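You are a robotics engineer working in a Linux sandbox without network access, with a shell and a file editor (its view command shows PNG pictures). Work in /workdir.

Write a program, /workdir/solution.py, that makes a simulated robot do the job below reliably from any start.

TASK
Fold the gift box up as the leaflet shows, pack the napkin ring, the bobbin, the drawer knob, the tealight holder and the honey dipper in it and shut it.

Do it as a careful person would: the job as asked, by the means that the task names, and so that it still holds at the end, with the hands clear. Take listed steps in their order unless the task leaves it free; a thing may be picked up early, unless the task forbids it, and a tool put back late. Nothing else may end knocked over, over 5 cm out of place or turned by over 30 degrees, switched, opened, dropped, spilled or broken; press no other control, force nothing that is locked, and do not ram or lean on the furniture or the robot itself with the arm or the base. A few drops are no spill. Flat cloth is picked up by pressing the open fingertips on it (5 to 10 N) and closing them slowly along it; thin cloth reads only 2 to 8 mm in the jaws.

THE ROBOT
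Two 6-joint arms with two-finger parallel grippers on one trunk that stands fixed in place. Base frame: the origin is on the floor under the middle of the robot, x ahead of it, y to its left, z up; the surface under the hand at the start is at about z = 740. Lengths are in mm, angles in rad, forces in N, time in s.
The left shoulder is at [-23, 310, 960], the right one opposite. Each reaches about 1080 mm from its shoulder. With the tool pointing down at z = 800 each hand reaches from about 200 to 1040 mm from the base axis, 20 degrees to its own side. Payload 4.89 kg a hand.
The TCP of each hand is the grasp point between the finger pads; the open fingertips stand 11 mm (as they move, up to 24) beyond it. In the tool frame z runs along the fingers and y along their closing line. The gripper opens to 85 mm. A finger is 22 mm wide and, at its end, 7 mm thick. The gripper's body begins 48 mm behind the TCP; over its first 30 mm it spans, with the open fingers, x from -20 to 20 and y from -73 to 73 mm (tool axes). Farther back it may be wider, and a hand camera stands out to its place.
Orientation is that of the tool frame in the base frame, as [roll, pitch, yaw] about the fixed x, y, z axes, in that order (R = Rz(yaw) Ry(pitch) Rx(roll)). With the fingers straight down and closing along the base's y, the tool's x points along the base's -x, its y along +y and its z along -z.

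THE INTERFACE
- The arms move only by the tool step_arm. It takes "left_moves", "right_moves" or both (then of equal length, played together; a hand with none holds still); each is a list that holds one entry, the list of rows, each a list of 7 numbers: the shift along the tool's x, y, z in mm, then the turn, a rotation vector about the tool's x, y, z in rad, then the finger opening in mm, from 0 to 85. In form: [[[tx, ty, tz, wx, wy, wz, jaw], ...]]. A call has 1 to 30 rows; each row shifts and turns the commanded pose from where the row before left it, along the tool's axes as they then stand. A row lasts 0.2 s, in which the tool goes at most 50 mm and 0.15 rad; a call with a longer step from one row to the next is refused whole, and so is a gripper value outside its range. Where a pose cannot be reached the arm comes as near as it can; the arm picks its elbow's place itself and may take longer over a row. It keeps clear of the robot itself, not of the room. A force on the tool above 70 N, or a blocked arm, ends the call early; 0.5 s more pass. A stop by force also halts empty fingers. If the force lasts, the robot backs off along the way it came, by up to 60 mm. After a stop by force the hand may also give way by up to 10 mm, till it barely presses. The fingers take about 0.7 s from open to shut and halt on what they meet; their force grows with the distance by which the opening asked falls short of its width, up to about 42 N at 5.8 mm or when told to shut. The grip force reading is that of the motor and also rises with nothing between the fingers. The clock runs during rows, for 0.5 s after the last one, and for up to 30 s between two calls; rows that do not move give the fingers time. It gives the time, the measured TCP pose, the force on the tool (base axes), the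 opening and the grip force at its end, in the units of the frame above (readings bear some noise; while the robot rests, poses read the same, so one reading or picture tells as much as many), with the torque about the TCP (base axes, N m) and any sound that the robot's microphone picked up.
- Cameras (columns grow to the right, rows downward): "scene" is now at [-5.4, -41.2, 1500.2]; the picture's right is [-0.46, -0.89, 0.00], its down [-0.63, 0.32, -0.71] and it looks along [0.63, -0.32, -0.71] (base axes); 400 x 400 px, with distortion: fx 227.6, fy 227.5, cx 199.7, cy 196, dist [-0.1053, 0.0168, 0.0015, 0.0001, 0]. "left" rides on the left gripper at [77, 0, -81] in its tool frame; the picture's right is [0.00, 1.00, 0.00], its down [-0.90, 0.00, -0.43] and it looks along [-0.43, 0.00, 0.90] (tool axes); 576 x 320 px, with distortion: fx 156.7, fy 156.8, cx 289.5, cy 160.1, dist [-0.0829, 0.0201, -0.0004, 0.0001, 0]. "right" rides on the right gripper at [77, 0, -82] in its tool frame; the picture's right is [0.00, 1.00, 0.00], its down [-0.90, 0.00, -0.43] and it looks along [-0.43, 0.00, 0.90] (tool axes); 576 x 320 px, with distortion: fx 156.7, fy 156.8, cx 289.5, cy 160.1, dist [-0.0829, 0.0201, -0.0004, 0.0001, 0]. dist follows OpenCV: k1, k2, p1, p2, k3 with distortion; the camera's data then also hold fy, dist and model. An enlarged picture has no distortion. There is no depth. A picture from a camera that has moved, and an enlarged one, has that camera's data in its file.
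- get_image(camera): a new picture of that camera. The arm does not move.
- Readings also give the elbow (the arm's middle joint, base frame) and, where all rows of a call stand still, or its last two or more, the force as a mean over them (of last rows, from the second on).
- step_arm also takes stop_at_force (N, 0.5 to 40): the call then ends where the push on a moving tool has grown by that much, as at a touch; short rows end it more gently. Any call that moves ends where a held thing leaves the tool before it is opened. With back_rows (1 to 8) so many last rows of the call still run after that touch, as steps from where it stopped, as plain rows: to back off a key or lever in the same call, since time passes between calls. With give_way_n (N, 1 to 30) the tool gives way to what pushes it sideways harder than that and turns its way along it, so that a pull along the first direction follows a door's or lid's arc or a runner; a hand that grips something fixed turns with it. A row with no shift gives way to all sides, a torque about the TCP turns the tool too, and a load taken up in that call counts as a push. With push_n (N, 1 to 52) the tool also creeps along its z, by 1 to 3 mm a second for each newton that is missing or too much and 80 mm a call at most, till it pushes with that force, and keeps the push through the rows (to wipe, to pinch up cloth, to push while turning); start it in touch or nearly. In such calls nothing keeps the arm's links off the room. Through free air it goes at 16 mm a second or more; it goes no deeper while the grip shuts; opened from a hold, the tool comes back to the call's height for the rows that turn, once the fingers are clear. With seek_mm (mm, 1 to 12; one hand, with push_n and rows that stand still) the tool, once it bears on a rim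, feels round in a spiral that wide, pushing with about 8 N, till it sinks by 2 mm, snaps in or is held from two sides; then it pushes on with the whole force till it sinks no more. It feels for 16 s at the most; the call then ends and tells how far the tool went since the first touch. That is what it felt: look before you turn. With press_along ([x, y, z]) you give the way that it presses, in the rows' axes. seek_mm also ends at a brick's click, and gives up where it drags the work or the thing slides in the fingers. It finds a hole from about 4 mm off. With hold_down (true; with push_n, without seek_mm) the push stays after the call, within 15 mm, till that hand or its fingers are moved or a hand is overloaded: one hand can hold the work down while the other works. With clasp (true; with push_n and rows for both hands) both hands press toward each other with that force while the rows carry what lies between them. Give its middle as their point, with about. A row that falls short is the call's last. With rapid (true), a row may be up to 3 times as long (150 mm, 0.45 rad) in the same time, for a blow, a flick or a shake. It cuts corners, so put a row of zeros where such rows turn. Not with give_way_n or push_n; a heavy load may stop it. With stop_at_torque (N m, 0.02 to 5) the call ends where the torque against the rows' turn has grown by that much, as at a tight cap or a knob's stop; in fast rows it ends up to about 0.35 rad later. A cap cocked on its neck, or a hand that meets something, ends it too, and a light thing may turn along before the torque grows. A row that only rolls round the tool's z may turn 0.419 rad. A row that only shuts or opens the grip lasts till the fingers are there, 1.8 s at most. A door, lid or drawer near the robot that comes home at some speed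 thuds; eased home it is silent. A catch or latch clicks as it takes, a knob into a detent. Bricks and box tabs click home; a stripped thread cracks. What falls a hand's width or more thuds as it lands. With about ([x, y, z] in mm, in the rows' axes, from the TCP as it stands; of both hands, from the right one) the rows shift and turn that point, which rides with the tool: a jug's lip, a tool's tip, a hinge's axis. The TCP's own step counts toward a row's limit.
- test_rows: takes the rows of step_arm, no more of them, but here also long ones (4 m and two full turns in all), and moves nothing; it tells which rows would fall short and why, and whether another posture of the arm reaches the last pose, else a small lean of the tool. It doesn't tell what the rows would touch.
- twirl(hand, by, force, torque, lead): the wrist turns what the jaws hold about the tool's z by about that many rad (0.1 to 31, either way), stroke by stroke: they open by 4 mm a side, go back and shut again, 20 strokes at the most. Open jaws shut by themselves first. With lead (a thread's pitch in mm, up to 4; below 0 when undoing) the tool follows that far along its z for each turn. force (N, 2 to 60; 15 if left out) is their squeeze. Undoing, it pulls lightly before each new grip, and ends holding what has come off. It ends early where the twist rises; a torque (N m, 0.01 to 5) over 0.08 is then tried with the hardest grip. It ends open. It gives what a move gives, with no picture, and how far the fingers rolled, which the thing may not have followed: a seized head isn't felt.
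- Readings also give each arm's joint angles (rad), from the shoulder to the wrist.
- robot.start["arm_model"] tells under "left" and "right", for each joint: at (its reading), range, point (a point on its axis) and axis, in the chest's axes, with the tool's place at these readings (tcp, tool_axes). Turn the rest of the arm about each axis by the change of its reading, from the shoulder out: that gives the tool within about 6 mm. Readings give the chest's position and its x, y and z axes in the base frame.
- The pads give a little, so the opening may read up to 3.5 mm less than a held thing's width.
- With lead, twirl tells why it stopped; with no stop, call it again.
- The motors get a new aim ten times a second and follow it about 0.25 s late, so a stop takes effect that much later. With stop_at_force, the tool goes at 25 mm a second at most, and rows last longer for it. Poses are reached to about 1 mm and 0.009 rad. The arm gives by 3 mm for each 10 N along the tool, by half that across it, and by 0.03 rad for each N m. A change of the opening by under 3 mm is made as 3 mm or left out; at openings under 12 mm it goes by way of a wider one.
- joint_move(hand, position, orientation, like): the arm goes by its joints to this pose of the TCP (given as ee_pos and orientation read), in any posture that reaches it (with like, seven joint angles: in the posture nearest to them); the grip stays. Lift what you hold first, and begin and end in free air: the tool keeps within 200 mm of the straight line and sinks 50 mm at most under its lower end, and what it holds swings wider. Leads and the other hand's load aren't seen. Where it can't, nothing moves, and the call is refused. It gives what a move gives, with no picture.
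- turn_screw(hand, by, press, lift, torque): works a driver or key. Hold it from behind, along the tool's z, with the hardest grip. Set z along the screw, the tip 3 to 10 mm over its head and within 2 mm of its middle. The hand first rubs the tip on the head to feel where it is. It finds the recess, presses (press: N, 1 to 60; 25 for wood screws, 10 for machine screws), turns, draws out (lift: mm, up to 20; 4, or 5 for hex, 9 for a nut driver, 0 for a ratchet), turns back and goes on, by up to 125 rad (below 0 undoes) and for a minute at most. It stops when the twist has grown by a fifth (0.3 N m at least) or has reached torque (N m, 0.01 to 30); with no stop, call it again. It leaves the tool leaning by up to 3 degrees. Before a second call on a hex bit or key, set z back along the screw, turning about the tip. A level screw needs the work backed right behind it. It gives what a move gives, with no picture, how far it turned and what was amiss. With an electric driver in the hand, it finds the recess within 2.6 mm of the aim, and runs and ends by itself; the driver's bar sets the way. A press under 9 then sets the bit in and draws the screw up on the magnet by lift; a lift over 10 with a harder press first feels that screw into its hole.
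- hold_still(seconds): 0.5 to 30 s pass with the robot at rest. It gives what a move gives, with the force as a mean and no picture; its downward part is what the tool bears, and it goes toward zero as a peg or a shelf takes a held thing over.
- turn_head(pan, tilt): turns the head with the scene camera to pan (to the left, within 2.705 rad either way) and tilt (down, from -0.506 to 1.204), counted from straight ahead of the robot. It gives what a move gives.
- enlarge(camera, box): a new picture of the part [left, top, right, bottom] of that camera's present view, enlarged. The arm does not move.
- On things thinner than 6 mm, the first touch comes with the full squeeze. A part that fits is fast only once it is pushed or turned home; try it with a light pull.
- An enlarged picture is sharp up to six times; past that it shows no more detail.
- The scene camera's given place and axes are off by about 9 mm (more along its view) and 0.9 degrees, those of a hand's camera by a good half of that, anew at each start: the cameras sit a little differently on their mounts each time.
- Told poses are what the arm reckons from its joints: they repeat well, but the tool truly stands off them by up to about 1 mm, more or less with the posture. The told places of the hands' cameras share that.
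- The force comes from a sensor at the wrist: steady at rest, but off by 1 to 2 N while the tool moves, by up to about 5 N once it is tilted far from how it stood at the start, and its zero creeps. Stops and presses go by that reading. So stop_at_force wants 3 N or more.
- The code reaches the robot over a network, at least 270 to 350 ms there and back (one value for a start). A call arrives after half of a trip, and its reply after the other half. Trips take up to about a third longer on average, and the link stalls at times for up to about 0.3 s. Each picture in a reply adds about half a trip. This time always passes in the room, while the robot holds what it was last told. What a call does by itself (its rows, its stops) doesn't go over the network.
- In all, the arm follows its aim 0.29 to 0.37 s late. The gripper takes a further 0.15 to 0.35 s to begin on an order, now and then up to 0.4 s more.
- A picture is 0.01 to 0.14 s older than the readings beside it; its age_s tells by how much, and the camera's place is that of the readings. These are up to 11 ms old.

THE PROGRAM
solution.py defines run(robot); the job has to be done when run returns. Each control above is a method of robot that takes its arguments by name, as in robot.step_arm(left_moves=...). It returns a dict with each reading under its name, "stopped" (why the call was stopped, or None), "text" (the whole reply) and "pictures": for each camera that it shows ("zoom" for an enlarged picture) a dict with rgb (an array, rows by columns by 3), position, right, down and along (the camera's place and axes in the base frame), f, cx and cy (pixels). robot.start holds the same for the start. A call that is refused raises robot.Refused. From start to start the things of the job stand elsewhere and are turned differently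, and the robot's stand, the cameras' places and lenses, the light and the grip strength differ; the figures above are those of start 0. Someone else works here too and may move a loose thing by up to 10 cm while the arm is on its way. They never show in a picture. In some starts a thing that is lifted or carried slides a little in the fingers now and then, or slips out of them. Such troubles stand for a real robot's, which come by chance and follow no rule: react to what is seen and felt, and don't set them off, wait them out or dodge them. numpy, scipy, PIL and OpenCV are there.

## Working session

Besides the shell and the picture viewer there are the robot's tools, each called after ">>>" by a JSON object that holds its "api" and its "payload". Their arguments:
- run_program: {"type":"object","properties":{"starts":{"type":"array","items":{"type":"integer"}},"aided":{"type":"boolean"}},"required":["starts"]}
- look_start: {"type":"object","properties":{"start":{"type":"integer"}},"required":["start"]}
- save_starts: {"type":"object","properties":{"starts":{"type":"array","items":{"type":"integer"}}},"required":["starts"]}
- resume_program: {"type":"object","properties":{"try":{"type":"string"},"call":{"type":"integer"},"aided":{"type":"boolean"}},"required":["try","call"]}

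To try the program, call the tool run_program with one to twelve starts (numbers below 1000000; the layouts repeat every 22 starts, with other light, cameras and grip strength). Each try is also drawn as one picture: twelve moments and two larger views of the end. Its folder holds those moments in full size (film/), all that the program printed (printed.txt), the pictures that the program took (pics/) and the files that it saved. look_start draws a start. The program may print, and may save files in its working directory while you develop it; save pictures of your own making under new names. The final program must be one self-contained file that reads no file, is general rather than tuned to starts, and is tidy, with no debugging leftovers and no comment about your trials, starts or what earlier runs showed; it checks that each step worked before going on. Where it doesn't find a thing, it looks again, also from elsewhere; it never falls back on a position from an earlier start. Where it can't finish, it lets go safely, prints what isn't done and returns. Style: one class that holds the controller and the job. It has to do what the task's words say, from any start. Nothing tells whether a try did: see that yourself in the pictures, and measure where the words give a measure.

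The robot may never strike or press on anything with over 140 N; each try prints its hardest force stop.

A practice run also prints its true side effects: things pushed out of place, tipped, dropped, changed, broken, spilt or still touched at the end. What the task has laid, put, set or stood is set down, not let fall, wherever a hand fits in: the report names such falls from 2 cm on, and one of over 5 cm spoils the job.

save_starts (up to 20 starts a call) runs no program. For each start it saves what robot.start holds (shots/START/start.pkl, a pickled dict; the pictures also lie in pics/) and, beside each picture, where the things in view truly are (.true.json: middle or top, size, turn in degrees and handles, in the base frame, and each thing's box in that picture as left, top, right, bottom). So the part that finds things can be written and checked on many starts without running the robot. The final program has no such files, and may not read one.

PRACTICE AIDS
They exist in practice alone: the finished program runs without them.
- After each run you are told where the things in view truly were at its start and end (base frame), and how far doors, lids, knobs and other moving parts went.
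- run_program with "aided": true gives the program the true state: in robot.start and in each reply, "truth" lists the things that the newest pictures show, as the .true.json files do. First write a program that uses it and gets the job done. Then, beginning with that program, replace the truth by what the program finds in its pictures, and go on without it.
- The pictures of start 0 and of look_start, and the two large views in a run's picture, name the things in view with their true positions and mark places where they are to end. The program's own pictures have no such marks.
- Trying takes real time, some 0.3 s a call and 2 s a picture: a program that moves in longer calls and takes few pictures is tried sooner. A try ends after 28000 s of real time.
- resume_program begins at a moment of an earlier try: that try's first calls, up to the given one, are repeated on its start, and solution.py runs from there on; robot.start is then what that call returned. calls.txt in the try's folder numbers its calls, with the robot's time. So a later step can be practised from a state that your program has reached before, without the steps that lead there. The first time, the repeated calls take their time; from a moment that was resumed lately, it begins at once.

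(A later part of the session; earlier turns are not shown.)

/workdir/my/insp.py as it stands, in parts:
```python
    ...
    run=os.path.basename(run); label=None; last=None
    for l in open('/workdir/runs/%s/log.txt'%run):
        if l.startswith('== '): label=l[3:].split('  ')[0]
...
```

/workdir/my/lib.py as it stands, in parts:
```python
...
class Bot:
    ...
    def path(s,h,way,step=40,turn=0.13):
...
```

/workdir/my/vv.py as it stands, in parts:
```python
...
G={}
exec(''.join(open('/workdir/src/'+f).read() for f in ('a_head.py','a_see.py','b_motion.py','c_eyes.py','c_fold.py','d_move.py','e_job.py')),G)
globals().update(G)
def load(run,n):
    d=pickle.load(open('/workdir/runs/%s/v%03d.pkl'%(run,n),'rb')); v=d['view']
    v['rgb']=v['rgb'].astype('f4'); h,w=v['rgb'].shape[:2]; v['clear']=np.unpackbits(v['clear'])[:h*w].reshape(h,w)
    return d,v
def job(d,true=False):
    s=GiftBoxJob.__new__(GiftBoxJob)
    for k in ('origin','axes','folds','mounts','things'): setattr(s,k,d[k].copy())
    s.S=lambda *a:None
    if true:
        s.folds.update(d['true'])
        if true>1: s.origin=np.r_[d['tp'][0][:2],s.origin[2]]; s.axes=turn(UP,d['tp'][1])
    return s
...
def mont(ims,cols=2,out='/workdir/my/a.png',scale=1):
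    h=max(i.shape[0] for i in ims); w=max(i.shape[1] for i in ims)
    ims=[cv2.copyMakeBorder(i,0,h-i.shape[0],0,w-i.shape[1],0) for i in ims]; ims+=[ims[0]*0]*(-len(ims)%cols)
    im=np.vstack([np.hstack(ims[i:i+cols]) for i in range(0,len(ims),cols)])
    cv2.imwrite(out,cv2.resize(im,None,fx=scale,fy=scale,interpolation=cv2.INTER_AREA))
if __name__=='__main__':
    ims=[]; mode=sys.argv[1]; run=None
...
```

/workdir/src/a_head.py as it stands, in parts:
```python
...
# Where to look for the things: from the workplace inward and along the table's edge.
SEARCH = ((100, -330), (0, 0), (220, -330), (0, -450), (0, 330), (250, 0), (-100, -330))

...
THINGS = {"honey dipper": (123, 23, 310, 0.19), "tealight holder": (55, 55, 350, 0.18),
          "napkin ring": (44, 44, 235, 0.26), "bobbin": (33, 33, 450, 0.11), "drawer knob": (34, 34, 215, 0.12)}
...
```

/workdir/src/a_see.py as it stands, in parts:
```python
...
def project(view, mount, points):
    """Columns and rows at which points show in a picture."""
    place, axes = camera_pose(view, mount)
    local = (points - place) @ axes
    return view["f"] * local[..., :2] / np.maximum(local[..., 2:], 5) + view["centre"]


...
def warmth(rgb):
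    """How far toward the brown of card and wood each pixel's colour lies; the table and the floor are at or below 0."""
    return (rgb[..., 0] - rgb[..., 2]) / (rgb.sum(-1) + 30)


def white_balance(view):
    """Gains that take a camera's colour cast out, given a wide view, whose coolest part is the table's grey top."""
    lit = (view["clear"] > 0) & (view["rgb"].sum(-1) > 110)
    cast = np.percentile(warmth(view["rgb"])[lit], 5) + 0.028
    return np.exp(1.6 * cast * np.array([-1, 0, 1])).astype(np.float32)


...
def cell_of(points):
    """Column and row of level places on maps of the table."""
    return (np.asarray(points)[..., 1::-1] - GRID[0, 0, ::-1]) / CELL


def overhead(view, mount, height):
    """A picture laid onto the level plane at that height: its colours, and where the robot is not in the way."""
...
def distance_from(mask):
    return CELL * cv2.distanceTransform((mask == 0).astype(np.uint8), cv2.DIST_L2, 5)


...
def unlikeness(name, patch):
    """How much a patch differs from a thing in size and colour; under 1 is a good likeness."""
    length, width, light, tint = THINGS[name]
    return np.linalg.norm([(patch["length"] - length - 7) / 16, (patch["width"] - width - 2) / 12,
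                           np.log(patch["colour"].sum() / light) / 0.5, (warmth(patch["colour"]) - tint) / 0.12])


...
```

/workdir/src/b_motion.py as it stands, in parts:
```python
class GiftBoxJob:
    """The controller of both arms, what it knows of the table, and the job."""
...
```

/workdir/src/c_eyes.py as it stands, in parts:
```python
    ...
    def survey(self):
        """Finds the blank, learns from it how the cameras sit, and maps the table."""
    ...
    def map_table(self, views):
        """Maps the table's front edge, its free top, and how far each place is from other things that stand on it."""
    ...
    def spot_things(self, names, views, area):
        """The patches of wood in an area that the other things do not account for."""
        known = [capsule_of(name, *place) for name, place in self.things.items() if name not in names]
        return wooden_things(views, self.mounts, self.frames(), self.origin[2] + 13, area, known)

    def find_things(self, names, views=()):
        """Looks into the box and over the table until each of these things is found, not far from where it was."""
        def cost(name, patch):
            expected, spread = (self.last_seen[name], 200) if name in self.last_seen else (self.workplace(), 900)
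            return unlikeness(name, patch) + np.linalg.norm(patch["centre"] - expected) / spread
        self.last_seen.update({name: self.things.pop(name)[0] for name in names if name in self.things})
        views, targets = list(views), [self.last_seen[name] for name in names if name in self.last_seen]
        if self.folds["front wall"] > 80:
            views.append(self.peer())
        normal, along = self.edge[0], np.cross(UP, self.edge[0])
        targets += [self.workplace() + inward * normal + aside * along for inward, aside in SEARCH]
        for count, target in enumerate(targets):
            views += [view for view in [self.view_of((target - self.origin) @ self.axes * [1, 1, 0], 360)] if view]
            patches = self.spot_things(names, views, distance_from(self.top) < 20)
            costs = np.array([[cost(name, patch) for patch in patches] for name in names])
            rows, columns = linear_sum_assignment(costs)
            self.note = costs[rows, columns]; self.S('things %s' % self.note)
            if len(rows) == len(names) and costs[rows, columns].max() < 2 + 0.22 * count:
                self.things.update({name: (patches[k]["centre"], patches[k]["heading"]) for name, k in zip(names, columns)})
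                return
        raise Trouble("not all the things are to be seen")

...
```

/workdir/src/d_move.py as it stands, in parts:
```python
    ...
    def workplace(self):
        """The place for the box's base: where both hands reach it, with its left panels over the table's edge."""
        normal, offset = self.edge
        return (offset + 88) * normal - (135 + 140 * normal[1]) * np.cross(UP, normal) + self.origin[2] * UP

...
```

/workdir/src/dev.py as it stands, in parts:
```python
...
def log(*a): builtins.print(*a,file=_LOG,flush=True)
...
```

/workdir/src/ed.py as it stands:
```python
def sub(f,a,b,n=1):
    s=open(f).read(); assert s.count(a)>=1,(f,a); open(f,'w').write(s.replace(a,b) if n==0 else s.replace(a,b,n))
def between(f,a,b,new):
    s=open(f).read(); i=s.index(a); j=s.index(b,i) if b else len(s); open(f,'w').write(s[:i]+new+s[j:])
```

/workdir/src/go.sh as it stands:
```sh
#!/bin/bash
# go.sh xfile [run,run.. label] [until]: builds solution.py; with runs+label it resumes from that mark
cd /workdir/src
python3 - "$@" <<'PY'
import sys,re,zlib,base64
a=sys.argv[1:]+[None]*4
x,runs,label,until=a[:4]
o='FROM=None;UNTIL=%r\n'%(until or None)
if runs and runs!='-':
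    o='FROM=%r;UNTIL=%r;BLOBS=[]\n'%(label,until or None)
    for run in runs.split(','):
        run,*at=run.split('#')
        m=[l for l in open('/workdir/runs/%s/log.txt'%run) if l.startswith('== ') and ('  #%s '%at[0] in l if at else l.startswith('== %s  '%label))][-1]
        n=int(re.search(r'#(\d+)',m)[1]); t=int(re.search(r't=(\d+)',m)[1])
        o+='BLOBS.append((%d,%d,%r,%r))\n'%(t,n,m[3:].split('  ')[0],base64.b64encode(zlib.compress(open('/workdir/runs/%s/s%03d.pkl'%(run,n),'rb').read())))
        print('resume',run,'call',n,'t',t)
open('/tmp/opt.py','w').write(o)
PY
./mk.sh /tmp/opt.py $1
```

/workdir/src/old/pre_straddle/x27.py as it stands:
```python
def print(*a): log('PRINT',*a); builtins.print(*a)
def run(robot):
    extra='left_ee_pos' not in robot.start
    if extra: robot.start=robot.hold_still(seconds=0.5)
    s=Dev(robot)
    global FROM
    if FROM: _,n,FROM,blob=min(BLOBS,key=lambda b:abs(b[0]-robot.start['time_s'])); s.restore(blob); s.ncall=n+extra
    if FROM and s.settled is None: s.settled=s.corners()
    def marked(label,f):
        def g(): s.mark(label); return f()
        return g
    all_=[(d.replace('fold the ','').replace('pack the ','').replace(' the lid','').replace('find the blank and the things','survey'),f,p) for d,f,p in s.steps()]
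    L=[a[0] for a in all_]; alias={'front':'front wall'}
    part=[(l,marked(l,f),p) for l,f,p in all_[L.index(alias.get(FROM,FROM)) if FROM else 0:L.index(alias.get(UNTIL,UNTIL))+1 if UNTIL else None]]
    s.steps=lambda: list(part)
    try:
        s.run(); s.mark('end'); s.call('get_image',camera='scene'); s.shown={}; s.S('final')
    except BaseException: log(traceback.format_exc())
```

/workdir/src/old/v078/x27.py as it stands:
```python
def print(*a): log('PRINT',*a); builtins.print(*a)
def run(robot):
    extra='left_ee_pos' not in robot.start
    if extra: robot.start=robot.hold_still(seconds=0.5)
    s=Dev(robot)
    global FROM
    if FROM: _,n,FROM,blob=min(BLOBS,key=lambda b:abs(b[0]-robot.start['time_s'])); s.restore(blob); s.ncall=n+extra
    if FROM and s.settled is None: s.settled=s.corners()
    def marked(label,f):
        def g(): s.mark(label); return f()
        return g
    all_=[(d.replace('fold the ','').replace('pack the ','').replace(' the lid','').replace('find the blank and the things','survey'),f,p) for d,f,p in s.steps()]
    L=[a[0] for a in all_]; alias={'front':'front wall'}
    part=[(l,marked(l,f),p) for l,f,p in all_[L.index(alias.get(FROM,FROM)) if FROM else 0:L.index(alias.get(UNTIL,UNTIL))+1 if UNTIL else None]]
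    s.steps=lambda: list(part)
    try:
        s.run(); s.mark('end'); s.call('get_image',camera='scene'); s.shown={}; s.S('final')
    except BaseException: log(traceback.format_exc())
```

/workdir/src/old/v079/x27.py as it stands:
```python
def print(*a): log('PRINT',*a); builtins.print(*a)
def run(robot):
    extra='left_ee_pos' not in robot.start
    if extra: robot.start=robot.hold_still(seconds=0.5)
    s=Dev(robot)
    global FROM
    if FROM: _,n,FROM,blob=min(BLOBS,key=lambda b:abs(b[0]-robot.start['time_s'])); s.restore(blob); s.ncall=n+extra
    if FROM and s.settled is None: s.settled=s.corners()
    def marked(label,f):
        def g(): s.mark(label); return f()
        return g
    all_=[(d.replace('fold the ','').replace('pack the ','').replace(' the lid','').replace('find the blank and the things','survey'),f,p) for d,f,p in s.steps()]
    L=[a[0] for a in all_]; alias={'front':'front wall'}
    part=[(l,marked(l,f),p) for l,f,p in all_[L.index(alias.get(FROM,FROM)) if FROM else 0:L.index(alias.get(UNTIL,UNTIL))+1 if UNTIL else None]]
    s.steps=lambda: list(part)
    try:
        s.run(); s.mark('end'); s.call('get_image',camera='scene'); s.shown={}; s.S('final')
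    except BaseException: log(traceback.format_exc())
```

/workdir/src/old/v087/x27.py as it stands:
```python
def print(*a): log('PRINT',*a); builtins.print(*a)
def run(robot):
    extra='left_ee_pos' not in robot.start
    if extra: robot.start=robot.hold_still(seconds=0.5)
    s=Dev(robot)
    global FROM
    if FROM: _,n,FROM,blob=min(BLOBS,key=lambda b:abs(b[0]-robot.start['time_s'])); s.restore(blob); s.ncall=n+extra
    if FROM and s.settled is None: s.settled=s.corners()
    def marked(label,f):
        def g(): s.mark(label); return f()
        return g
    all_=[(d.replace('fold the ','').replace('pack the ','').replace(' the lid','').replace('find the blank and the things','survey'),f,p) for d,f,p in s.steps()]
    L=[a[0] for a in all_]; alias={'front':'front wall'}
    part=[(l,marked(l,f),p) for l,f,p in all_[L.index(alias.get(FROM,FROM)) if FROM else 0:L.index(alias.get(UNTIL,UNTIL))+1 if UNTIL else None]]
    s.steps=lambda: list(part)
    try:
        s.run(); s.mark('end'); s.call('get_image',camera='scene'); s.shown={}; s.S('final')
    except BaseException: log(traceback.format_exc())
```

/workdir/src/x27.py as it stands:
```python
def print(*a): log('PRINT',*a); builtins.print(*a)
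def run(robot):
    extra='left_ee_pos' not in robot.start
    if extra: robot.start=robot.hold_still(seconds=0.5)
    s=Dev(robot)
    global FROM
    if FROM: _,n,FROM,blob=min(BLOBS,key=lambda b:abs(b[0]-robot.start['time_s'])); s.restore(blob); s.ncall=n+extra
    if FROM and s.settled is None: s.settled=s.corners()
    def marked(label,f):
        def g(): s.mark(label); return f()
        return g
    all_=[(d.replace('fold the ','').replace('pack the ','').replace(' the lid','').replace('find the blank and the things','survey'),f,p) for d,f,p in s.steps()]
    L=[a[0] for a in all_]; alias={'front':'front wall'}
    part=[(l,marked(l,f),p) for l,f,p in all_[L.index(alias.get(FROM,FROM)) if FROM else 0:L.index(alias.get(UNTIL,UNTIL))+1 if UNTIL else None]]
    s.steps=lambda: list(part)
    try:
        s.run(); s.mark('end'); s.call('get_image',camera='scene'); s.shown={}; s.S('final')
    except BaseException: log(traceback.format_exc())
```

```bash
cd /workdir/my; cat > f1.py <<'EOF'
from vv import *
np.set_printoptions(precision=2,suppress=True)
run=sys.argv[1]
ids=[5,7,9,11,13,15,16,18,20,22]
V=[load(run,n) for n in ids]; d=V[-1][0]; s=job(d); s.things={}
views=[v for _,v in V]
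s.reading=None
s.map_table(views[:-1])
P=s.spot_things(THINGS,views,distance_from(s.top)<20)
print('wp',s.workplace())
for p in P: print(p['centre'][:2].round(),round(p['length']),round(p['width']),p['colour'].round(),'w%.2f'%warmth(p['colour']),np.array([unlikeness(n,p) for n in THINGS]),'%.2f'%(np.linalg.norm(p['centre']-s.workplace())/900))
ov=[overhead(v,s.mounts[v['camera']],s.origin[2]) for v in views]
im=np.nanmedian(np.array([o if o.ndim==3 else o for o in ov]),0) if isinstance(ov[0],np.ndarray) else None
if im is not None:
    im=np.nan_to_num(im)[...,:3].clip(0,255).astype('u1')[...,::-1].copy()
    cs=cv2.findContours(s.top.astype('u1'),cv2.RETR_EXTERNAL,cv2.CHAIN_APPROX_NONE)[0]; cv2.drawContours(im,cs,-1,(0,255,0),1)
    for p in P: cv2.circle(im,tuple(np.round(cell_of(p['centre'])).astype(int)),9,(0,0,255),1)
    cv2.imwrite('a.png',cv2.resize(im,None,fx=2,fy=2))
EOF
python3 f1.py 111_start700100 2>&1 | grep -v Warn; sed -n 101,140p ../src/a_see.py; sed -n 195,219p ../src/a_see.py
```

```text
wp [595.38 264.46 740.  ]
[1108.  268.] 80 63 [161. 132.  94.] w0.16 [4.48 1.26 2.64 3.46 3.54] 0.57
[1023.  186.] 54 46 [124.  81.  54.] w0.24 [5.11 1.28 0.31 2.03 1.62] 0.48
[993.  92.] 34 33 [97. 76. 63.] w0.13 [6.06 2.78 1.85 1.36 0.51] 0.48
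[883. 124.] 33 31 [204. 180. 139.] w0.12 [6.19 2.95 2.59 0.6  1.89] 0.36
[842.  25.] 130 24 [148. 116.  78.] w0.19 [0.21 5.05 5.33 5.74 5.73] 0.38
[ 47. 831.] 64 56 [99. 77. 64.] w0.13 [4.9  0.89 1.58 2.61 2.19] 0.88
CELL = 4.0
GRID = np.stack(np.meshgrid(np.arange(0, 1500, CELL), np.arange(-1100, 1100, CELL), indexing="ij"), -1)


def cell_of(points):
    """Column and row of level places on maps of the table."""
    return (np.asarray(points)[..., 1::-1] - GRID[0, 0, ::-1]) / CELL


def overhead(view, mount, height):
    """A picture laid onto the level plane at that height: its colours, and where the robot is not in the way."""
    points = np.dstack([GRID, np.full(GRID.shape[:2], height)])
    pixels = project(view, mount, points)
    colours = sample(view["rgb"], pixels)
    steep = np.linalg.norm(GRID - view["place"][:2], axis=-1) < 2.2 * (view["place"][2] - height)
    return colours, (sample(view["clear"], pixels) > 0) & (colours.sum(-1) > 110) & steep


def footprint(folds, origin, axes, eye=None):
    """The cells of the table that the box covers, from above or as seen from eye."""
    mask = np.zeros(GRID.shape[:2], np.uint8)
    for corners in panel_solids(panel_frames(folds)):
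        corners = corners @ axes.T + origin
        if eye is not None:
            corners = eye + (corners - eye) * (eye[2] - origin[2]) / np.maximum(eye[2] - corners[:, 2:], 50)
        cv2.fillConvexPoly(mask, cv2.convexHull(np.round(cell_of(corners)).astype(np.int32)), 1)
    return mask


def disc(radius):
    return cv2.getStructuringElement(cv2.MORPH_ELLIPSE, (2 * int(radius / CELL) + 1,) * 2)


def distance_from(mask):
    return CELL * cv2.distanceTransform((mask == 0).astype(np.uint8), cv2.DIST_L2, 5)


def search_box(views, mounts, folds, origin, headings):
    """Where the box, thought to be near origin, fits the pictures best: the share that agrees, origin and heading."""
    votes = []
    return cv2.erode(filled, np.ones((5, 5))) > 0


def wood_in(view, mount, frames):
    """The pixels of a picture that show wood rather than the table or the card, and those where wood could show."""
    tint, light, solids = warmth(view["rgb"]), view["rgb"].sum(-1), panel_solids(frames)
    card, raised = shadow(view, mount, solids), [solid for solid in solids if np.ptp(solid[:, 2]) > 15]
    clear = (view["clear"] > 0) & (cv2.dilate(shadow(view, mount, raised), np.ones((7, 7))) == 0)
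    inner = (cv2.erode(card, np.ones((7, 7))) > 0) & clear & (light > 110)
    bare = cv2.dilate(card, np.ones((7, 7))) == 0
    wood = tint > np.percentile(tint[(view["clear"] > 0) & (light > 110)], 10) + 0.09
    if raised:
        middle = solids[0].mean(0)
        # The box's floor is judged only from close above.
        clear &= bare | (np.abs(view["place"] - middle) < [90, 90, 300]).all()
        wood = wood & bare | outlined(view, shadow(view, mount, [middle + 0.91 * (solids[0] - middle)]) * clear)
    elif inner.sum() > 200:
        plain = inner & (np.abs(tint - np.median(tint[inner])) < 0.025)
        for _ in range(2):
            usual = smoothed(light, plain, 14)
            plain &= light < 1.12 * usual
        wood &= bare | (tint > np.median(tint[inner]) + 0.04) | (light > 1.17 * usual) | (light < 0.45 * usual)
    return wood.astype(np.uint8), clear.astype(np.uint8)
```

```bash
cd /workdir/my; cat > f2.py <<'EOF'
from vv import *
import glob,os,re,warnings,multiprocessing as mp
warnings.simplefilter('ignore'); cv2.setNumThreads(1)
np.set_printoptions(precision=2,suppress=True)
def one(run):
    try:
        t=open('/workdir/runs/%s/log.txt'%run).read()
        m=re.search(r'== survey.*\n\s+fit \[([\d, ]+)\] ok.*\n(?:.*\n)*?things \[.*\] #(\d+) .*\n\s+found (.*)',t)
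        last=int(m[2]); ids=[int(x) for x in m[1].split(',')]; n0=ids[-1]
        ids+=[n for n in range(n0+1,last+1) if os.path.exists('/workdir/runs/%s/v%03d.pkl'%(run,n))]
        V=[load(run,n) for n in ids]; s=job(V[-1][0]); s.things={}
        if int(run[:3])<105:
            g={}
            for n in (1,2,3): d,v=load(run,n); g[v['camera']]=white_balance(v)
            for _,v in V: v['rgb']*=g[v['camera']]
        views=[v for _,v in V]; s.map_table(views[:9])
        P=s.spot_things(THINGS,views,distance_from(s.top)<20)
        nxt=[n for n in range(last+1,last+40) if os.path.exists('/workdir/runs/%s/v%03d.pkl'%(run,n))][0]
        th=load(run,nxt)[0]['things']
        err=re.findall(r"\('(.{6})', array\(\[\s*([-\d.]+)\s*,\s*([-\d.]+)",m[3])
        th={n:th[n][0][:2]-next((np.array([float(e[1]),float(e[2])]) for e in err if e[0]==n[:6]),0) for n in th}
        return run,s.origin,s.workplace(),th,P,len(ids)
    except Exception as e: return run,repr(e)
if __name__=='__main__':
    runs=[os.path.basename(r) for p in ('079','086','087','089','090','097','111') for r in sorted(glob.glob('/workdir/runs/%s_*'%p))]
    with mp.Pool(4) as p: R=p.map(one,runs)
    print([r for r in R if len(r)==2]); pickle.dump([r for r in R if len(r)>2],open('P.pkl','wb'))
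EOF
nproc; time python3 f2.py; cat > f3.py <<'EOF'
from vv import *
np.set_printoptions(precision=2,suppress=True)
R=pickle.load(open('P.pkl','rb')); T=[]
for run,o,wp,th,P,nv in R:
    mid=np.median(list(th.values()),0)
    for p in P:
        n=min(th,key=lambda n:np.linalg.norm(th[n]-p['centre'][:2]))
        u=np.array([unlikeness(k,p) for k in THINGS]); d=np.linalg.norm(p['centre']-o); dm=np.linalg.norm(p['centre'][:2]-mid)
        if np.linalg.norm(th[n]-p['centre'][:2])<15:
            T.append((d,dm,unlikeness(n,p),min(unlikeness(k,p) for k in THINGS if k!=n)))
            if T[-1][2]>1.15 or T[-1][2]>T[-1][3]: print('   weak',run,n,round(p['length']),round(p['width']),u)
        elif u.min()<2.6: print(run,int(run.split('start')[1])%22,p['centre'][:2].round(),round(p['length']),round(p['width']),u,'d %.0f wp %.0f grp %.0f'%(d,np.linalg.norm(p['centre']-wp),dm))
T=np.array(T); print(len(R),len(T),np.percentile(T,[0,5,50,95,100],axis=0)); print([r[5] for r in R])
EOF
python3 f3.py
```

```text
2
[]
079_start24 2 [791. 971.] 28 16 [6.54 4.14 3.52 1.76 2.38] d 547 wp 733 grp 804
079_start27 5 [ 80. 867.] 65 57 [4.89 0.74 1.68 2.63 2.33] d 762 wp 790 grp 1121
079_start28 6 [ 47. 829.] 65 56 [4.91 0.88 1.74 2.59 2.26] d 909 wp 787 grp 1187
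079_start31 9 [572. 655.] 66 56 [4.77 0.71 1.64 2.58 2.3 ] d 874 wp 790 grp 1167
   weak 079_start31 drawer knob 35 31 [6.03 2.9  2.36 0.93 1.05]
079_start37 15 [512. 922.] 58 20 [4.53 3.22 2.31 2.29 2.23] d 1134 wp 1057 grp 1431
079_start37 15 [521. 654.] 64 54 [4.78 0.64 1.6  2.37 2.19] d 866 wp 789 grp 1162
086_start38 16 [ 46. 831.] 64 56 [4.89 0.75 1.62 2.53 2.22] d 938 wp 789 grp 1180
086_start41 19 [560. 923.] 58 21 [4.59 3.25 2.14 2.59 2.1 ] d 1144 wp 1058 grp 1441
086_start41 19 [570. 655.] 66 57 [4.87 1.   1.71 2.81 2.35] d 878 wp 790 grp 1175
086_start43 21 [ 47. 902.] 67 56 [4.71 0.79 1.7  2.65 2.35] d 888 wp 838 grp 1152
086_start44 0 [559. 870.] 51 20 [5.03 3.37 2.21 2.33 1.94] d 1097 wp 1005 grp 1396
086_start44 0 [569. 604.] 61 57 [5.11 0.9  1.56 2.61 2.17] d 830 wp 739 grp 1130
   weak 086_start45 bobbin 57 31 [4.7  2.4  2.37 1.16 1.94]
086_start45 1 [ 50. 972.] 67 55 [4.65 0.7  1.63 2.56 2.32] d 744 wp 886 grp 1152
087_start48 4 [555. 924.] 58 21 [4.57 3.22 2.14 2.52 2.05] d 1105 wp 1056 grp 1435
087_start48 4 [566. 656.] 68 56 [4.73 1.04 1.67 2.81 2.32] d 836 wp 788 grp 1167
087_start49 5 [ 82. 866.] 65 56 [4.85 0.91 1.62 2.66 2.23] d 761 wp 789 grp 1120
087_start50 6 [ 45. 831.] 65 56 [4.84 0.72 1.78 2.48 2.31] d 910 wp 790 grp 1189
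087_start53 9 [571. 656.] 66 56 [4.79 0.87 1.63 2.66 2.27] d 875 wp 791 grp 1170
087_start59 15 [510. 926.] 57 20 [4.62 3.22 2.29 2.22 2.13] d 1138 wp 1061 grp 1435
087_start59 15 [520. 657.] 64 56 [4.85 0.68 1.56 2.53 2.24] d 868 wp 792 grp 1166
087_start67 1 [ 47. 970.] 67 56 [4.72 0.87 1.63 2.73 2.33] d 746 wp 887 grp 1153
089_start113 3 [920. 231.] 48 48 [5.52 1.5  0.26 2.12 1.62] d 185 wp 327 grp 36
089_start114 4 [558. 921.] 57 21 [4.64 3.17 2.14 2.34 2.1 ] d 1103 wp 1056 grp 1431
089_start114 4 [568. 653.] 64 56 [4.85 0.7  1.57 2.54 2.23] d 835 wp 788 grp 1164
089_start115 5 [ 83. 865.] 65 56 [4.87 0.8  1.66 2.65 2.3 ] d 761 wp 788 grp 1118
089_start116 6 [ 47. 830.] 64 57 [4.94 0.68 1.81 2.49 2.34] d 908 wp 787 grp 1187
089_start117 7 [890. 151.] 127 24 [0.23 4.88 5.13 5.57 5.53] d 205 wp 316 grp 54
089_start119 9 [572. 654.] 64 56 [4.88 0.96 1.58 2.67 2.2 ] d 873 wp 789 grp 1166
090_start500020 4 [572. 654.] 64 56 [4.88 0.98 1.55 2.69 2.2 ] d 836 wp 790 grp 1165
090_start500021 5 [ 82. 867.] 64 55 [4.87 0.81 1.59 2.56 2.2 ] d 762 wp 789 grp 1120
090_start500022 6 [ 49. 830.] 65 56 [4.87 0.86 1.69 2.57 2.23] d 909 wp 787 grp 1186
090_start500025 9 [560. 924.] 57 22 [4.66 3.1  2.03 2.32 2.01] d 1143 wp 1059 grp 1436
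090_start500025 9 [571. 655.] 65 57 [4.92 0.75 1.72 2.64 2.34] d 874 wp 791 grp 1168
090_start500031 15 [511. 924.] 57 21 [4.68 3.26 2.13 2.55 2.04] d 1135 wp 1059 grp 1433
090_start500031 15 [520. 655.] 66 56 [4.81 0.99 1.64 2.73 2.26] d 867 wp 790 grp 1164
097_start600010 4 [571. 655.] 64 56 [4.87 0.85 1.58 2.6  2.21] d 836 wp 790 grp 1165
097_start600011 5 [ 83. 865.] 62 56 [5.   0.86 1.54 2.56 2.14] d 760 wp 787 grp 1118
097_start600012 6 [ 47. 828.] 65 55 [4.85 0.7  1.74 2.43 2.27] d 909 wp 787 grp 1186
097_start600015 9 [570. 654.] 66 56 [4.81 0.64 1.7  2.57 2.36] d 873 wp 789 grp 1167
111_start700000 4 [1354. -242.] 30 15 [6.54 4.29 3.81 1.91 2.81] d 739 wp 801 grp 711
111_start700000 4 [1132. -221.] 115 41 [2.23 3.83 4.67 4.75 5.01] d 516 wp 579 grp 523
111_start700000 4 [600. 453.] 40 31 [5.91 2.98 2.88 0.81 1.97] d 632 wp 590 grp 962
111_start700000 4 [572. 656.] 66 56 [4.79 0.85 1.64 2.65 2.27] d 836 wp 791 grp 1166
111_start700017 21 [ 48. 901.] 65 56 [4.83 0.76 1.65 2.56 2.26] d 888 wp 837 grp 1151
111_start700023 5 [ 86. 867.] 65 56 [4.84 0.91 1.6  2.67 2.23] d 760 wp 786 grp 1117
111_start700044 4 [571. 653.] 66 56 [4.87 1.34 1.7  2.94 2.27] d 835 wp 788 grp 1163
111_start700066 4 [570. 655.] 66 57 [4.86 0.87 1.68 2.76 2.36] d 835 wp 790 grp 1166
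111_start700085 1 [ 49. 970.] 68 57 [4.71 0.82 1.77 2.76 2.46] d 744 wp 885 grp 1151
111_start700090 6 [ 46. 832.] 64 56 [4.9  0.86 1.6  2.59 2.19] d 910 wp 790 grp 1190
   weak 111_start700100 tealight holder 80 63 [4.48 1.26 2.64 3.46 3.54]
111_start700100 16 [ 47. 831.] 64 56 [4.9  0.89 1.58 2.61 2.19] d 937 wp 788 grp 1179
111_start700110 4 [570. 654.] 66 56 [4.8  0.95 1.57 2.73 2.27] d 836 wp 789 grp 1164
74 367 [[159.28   0.3    0.06   0.86]
 [211.52  10.26   0.2    1.17]
 [325.49 110.4    0.44   1.68]
 [459.13 205.76   0.81   5.1 ]
 [527.35 296.01   1.26   5.56]]
[10, 10, 10, 10, 10, 10, 10, 10, 10, 10, 10, 10, 10, 10, 10, 10, 10, 10, 10, 10, 10, 10, 10, 10, 10, 10, 10, 10, 10, 10, 10, 10, 10, 10, 10, 10, 10, 10, 10, 10, 10, 10, 10, 10, 10, 10, 10, 10, 10, 10, 10, 10, 10, 10, 10, 10, 10, 10, 10, 10, 10, 10, 10, 10, 10, 10, 10, 10, 10, 10, 10, 10, 10, 10]
real	1m13.743s
user	2m14.697s
sys	0m8.071s
```

```bash
cd /workdir/src; cp -r . /tmp/src_bak_111; PYTHONPATH=. python3 - <<'EOF'
from ed import *
sub('c_eyes.py','''        def cost(name, patch):
            expected, spread = (self.last_seen[name], 200) if name in self.last_seen else (self.workplace(), 900)
            return unlikeness(name, patch) + np.linalg.norm(patch["centre"] - expected) / spread
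''','')
sub('c_eyes.py','''            costs = np.array([[cost(name, patch) for patch in patches] for name in names])
''','''            costs = self.match_costs(names, patches)
''')
sub('c_eyes.py','''    def find_things(self, names, views=()):
        """Looks into the box and over the table until each of these things is found, not far from where it was."""
''','''    def match_costs(self, names, patches):
        """How ill each patch suits each thing, which lies near where it was last seen or else among the others."""
        likely = [patch["centre"] for patch in patches if min(unlikeness(name, patch) for name in THINGS) < 1.5]
        middle = np.median([self.workplace(), *likely], 0)
        costs = np.zeros((len(names), len(patches)))
        for (row, name), (column, patch) in itertools.product(enumerate(names), enumerate(patches)):
            expected, spread = (self.last_seen[name], 200) if name in self.last_seen else (middle, 350)
            costs[row, column] = unlikeness(name, patch) + np.linalg.norm(patch["centre"] - expected) / spread
        return costs

    def find_things(self, names, views=()):
        """Looks into the box and over the table until each of these things is found."""
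''')
sub('a_head.py','(0, 0), (220, -330), (0, -450)','(0, 0), (300, -330), (0, -450)')
EOF
cd ../my; cat > f4.py <<'EOF'
from vv import *
np.set_printoptions(precision=2,suppress=True)
R=pickle.load(open('P.pkl','rb')); top=[]; hid=[]
for run,o,wp,th,P,nv in R:
    s=GiftBoxJob.__new__(GiftBoxJob); s.last_seen={}; s.workplace=lambda:wp
    def go(P):
        c=s.match_costs(THINGS,P); r,k=linear_sum_assignment(c)
        return (c[r,k].max() if len(r)==5 else 99),[round(np.linalg.norm(P[j]['centre'][:2]-th[n])) for n,j in zip(THINGS,k)]
    m,e=go(P); top.append(m)
    if max(e)>15 or m>1.7: print(run,round(m,2),e)
    for n in THINGS:
        Q=[p for p in P if np.linalg.norm(p['centre'][:2]-th[n])>15]
        if len(Q)<len(P): hid.append((round(go(Q)[0],2),run,n))
print(np.percentile(top,[50,90,100])); print(sorted(hid)[:8])
EOF
python3 f4.py
```

```text
086_start45 5.23 [6, 1, 3, 1, 1269]
089_start113 1.09 [2, 1, 72, 1, 1]
089_start117 1.34 [88, 0, 0, 2, 2]
111_start700100 1.94 [1, 4, 1, 2, 2]
[1.11 1.48 5.23]
[(np.float64(3.3), '111_start700000', 'bobbin'), (np.float64(3.3), '111_start700000', 'drawer knob'), (np.float64(3.3), '111_start700000', 'napkin ring'), (np.float64(3.67), '079_start27', 'tealight holder'), (np.float64(3.67), '111_start700000', 'honey dipper'), (np.float64(3.72), '089_start115', 'tealight holder'), (np.float64(3.73), '090_start500021', 'tealight holder'), (np.float64(3.75), '089_start116', 'tealight holder')]
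```

```bash
cd /workdir/my; head -6 ../runs/086_start45/log.txt | cut -c1-300; head -8 ../runs/089_start113/log.txt | cut -c1-300; python3 - <<'EOF'
from vv import *
np.set_printoptions(precision=2,suppress=True)
R=pickle.load(open('P.pkl','rb'))
for run,o,wp,th,P,nv in R:
    if run=='086_start45':
        print(th)
        for p in P: print(p['centre'][:2].round(),round(p['length']),round(p['width']),p['colour'].round())
        ims=[]
        for n in (5,7,9,11,13,15,16,22):
            d,v=load(run,n); m=d['mounts'][v['camera']]; c=project(v,m,np.r_[th['drawer knob'],753.])
            im=cv2.getRectSubPix(v['rgb'].clip(0,255).astype('u1')[...,::-1].copy(),(60,60),tuple(map(float,c)))
            ims.append(cv2.resize(im,None,fx=4,fy=4))
        mont(ims,4)
EOF
```

```text
== survey  #0 t=0 cpu=0
   fit [5, 7, 9, 11, 13, 15, 16] ok [(437, 506), (301, 321), (392, 427), (419, 435), (282, 290), (400, 425), (205, 257)] [0.2 0.1 0. ] d[-1.   1.2] -0.1 |
things [1.1 0.9 1.1 1.6 3.1] #22 40.5 L [   2.8 -274.4  257.8] F [ 1 -1  0] j85 d[-1.1  1.3] 0.0 
   found ('honey ', array([-0.6,  5.7])) ('tealig', array([0., 1.])) ('napkin', array([3.2, 0.3])) ('bobbin', array([-0.1,  0.9])) ('drawer', array([-1000. ,   781.5]))
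== right side  #22 t=40 cpu=6
moves [('swing', (360, -12.0)), ('swing', (286, -12.0)), ('drag', array([111.7,  21.9,   0. ])), ('swing', (286, -20.754016845175812))] #22 40.5 L [   2.8 -274.4  257.8] F [ 1 -1  0] j85 d[-1.1  1.3] 0.0 
PRINT faults {'right back ear': False, 'right side': False} {'bobbin', 'napkin ring'} {'napkin ring': 0.8, 'tealight holder': 0.0}
== survey  #0 t=0 cpu=0
   fit [5, 7, 9, 11, 13, 15, 16] ok [(454, 484), (257, 293), (375, 415), (339, 468), (313, 377), (224, 256), (265, 286)] [0.2 0.1 0.1] d[ 1.1 -0.5] -0.0 |
things [0.8 1.  0.6 0.9 1. ] #22 38.1 L [-124.9 -252.2  256. ] F [0 1 1] j85 d[ 1.1 -0.5] -0.1 
   found ('honey ', array([-2.5,  0.7])) ('tealig', array([0.5, 0.8])) ('napkin', array([-1.9, -0.6])) ('bobbin', array([-0.2,  1.1])) ('drawer', array([ 0.5, -1. ]))
== right side  #22 t=38 cpu=7
moves [('drag', array([-139.8,  -42.3,    0. ])), ('swing', (-100, 6.288705074807666))] #22 38.1 L [-124.9 -252.2  256. ] F [0 1 1] j85 d[ 1.1 -0.5] -0.1 
PRINT LOST napkin ring [71.1 -6.3  0. ]
{'honey dipper': array([895.98, 135.02]), 'tealight holder': array([887., 342.]), 'napkin ring': array([964.98, 378.03]), 'bobbin': array([815.04, 160.96]), 'drawer knob': array([1050.,  190.])}
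[968. 378.] 56 50 [134.  92.  64.]
[896. 141.] 132 30 [151. 123.  89.]
[887. 343.] 62 62 [171. 141. 100.]
[815. 162.] 57 31 [179. 160. 132.]
[ 50. 972.] 67 55 [115.  89.  73.]
```

View /workdir/my/a.png

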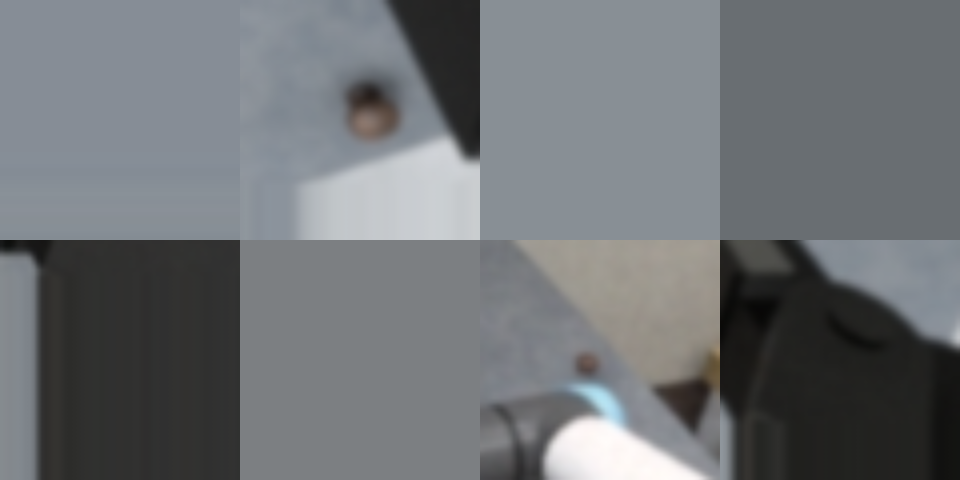

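```bash
cd /workdir/src; ./go.sh x27.py
```

```text
(no output)
```

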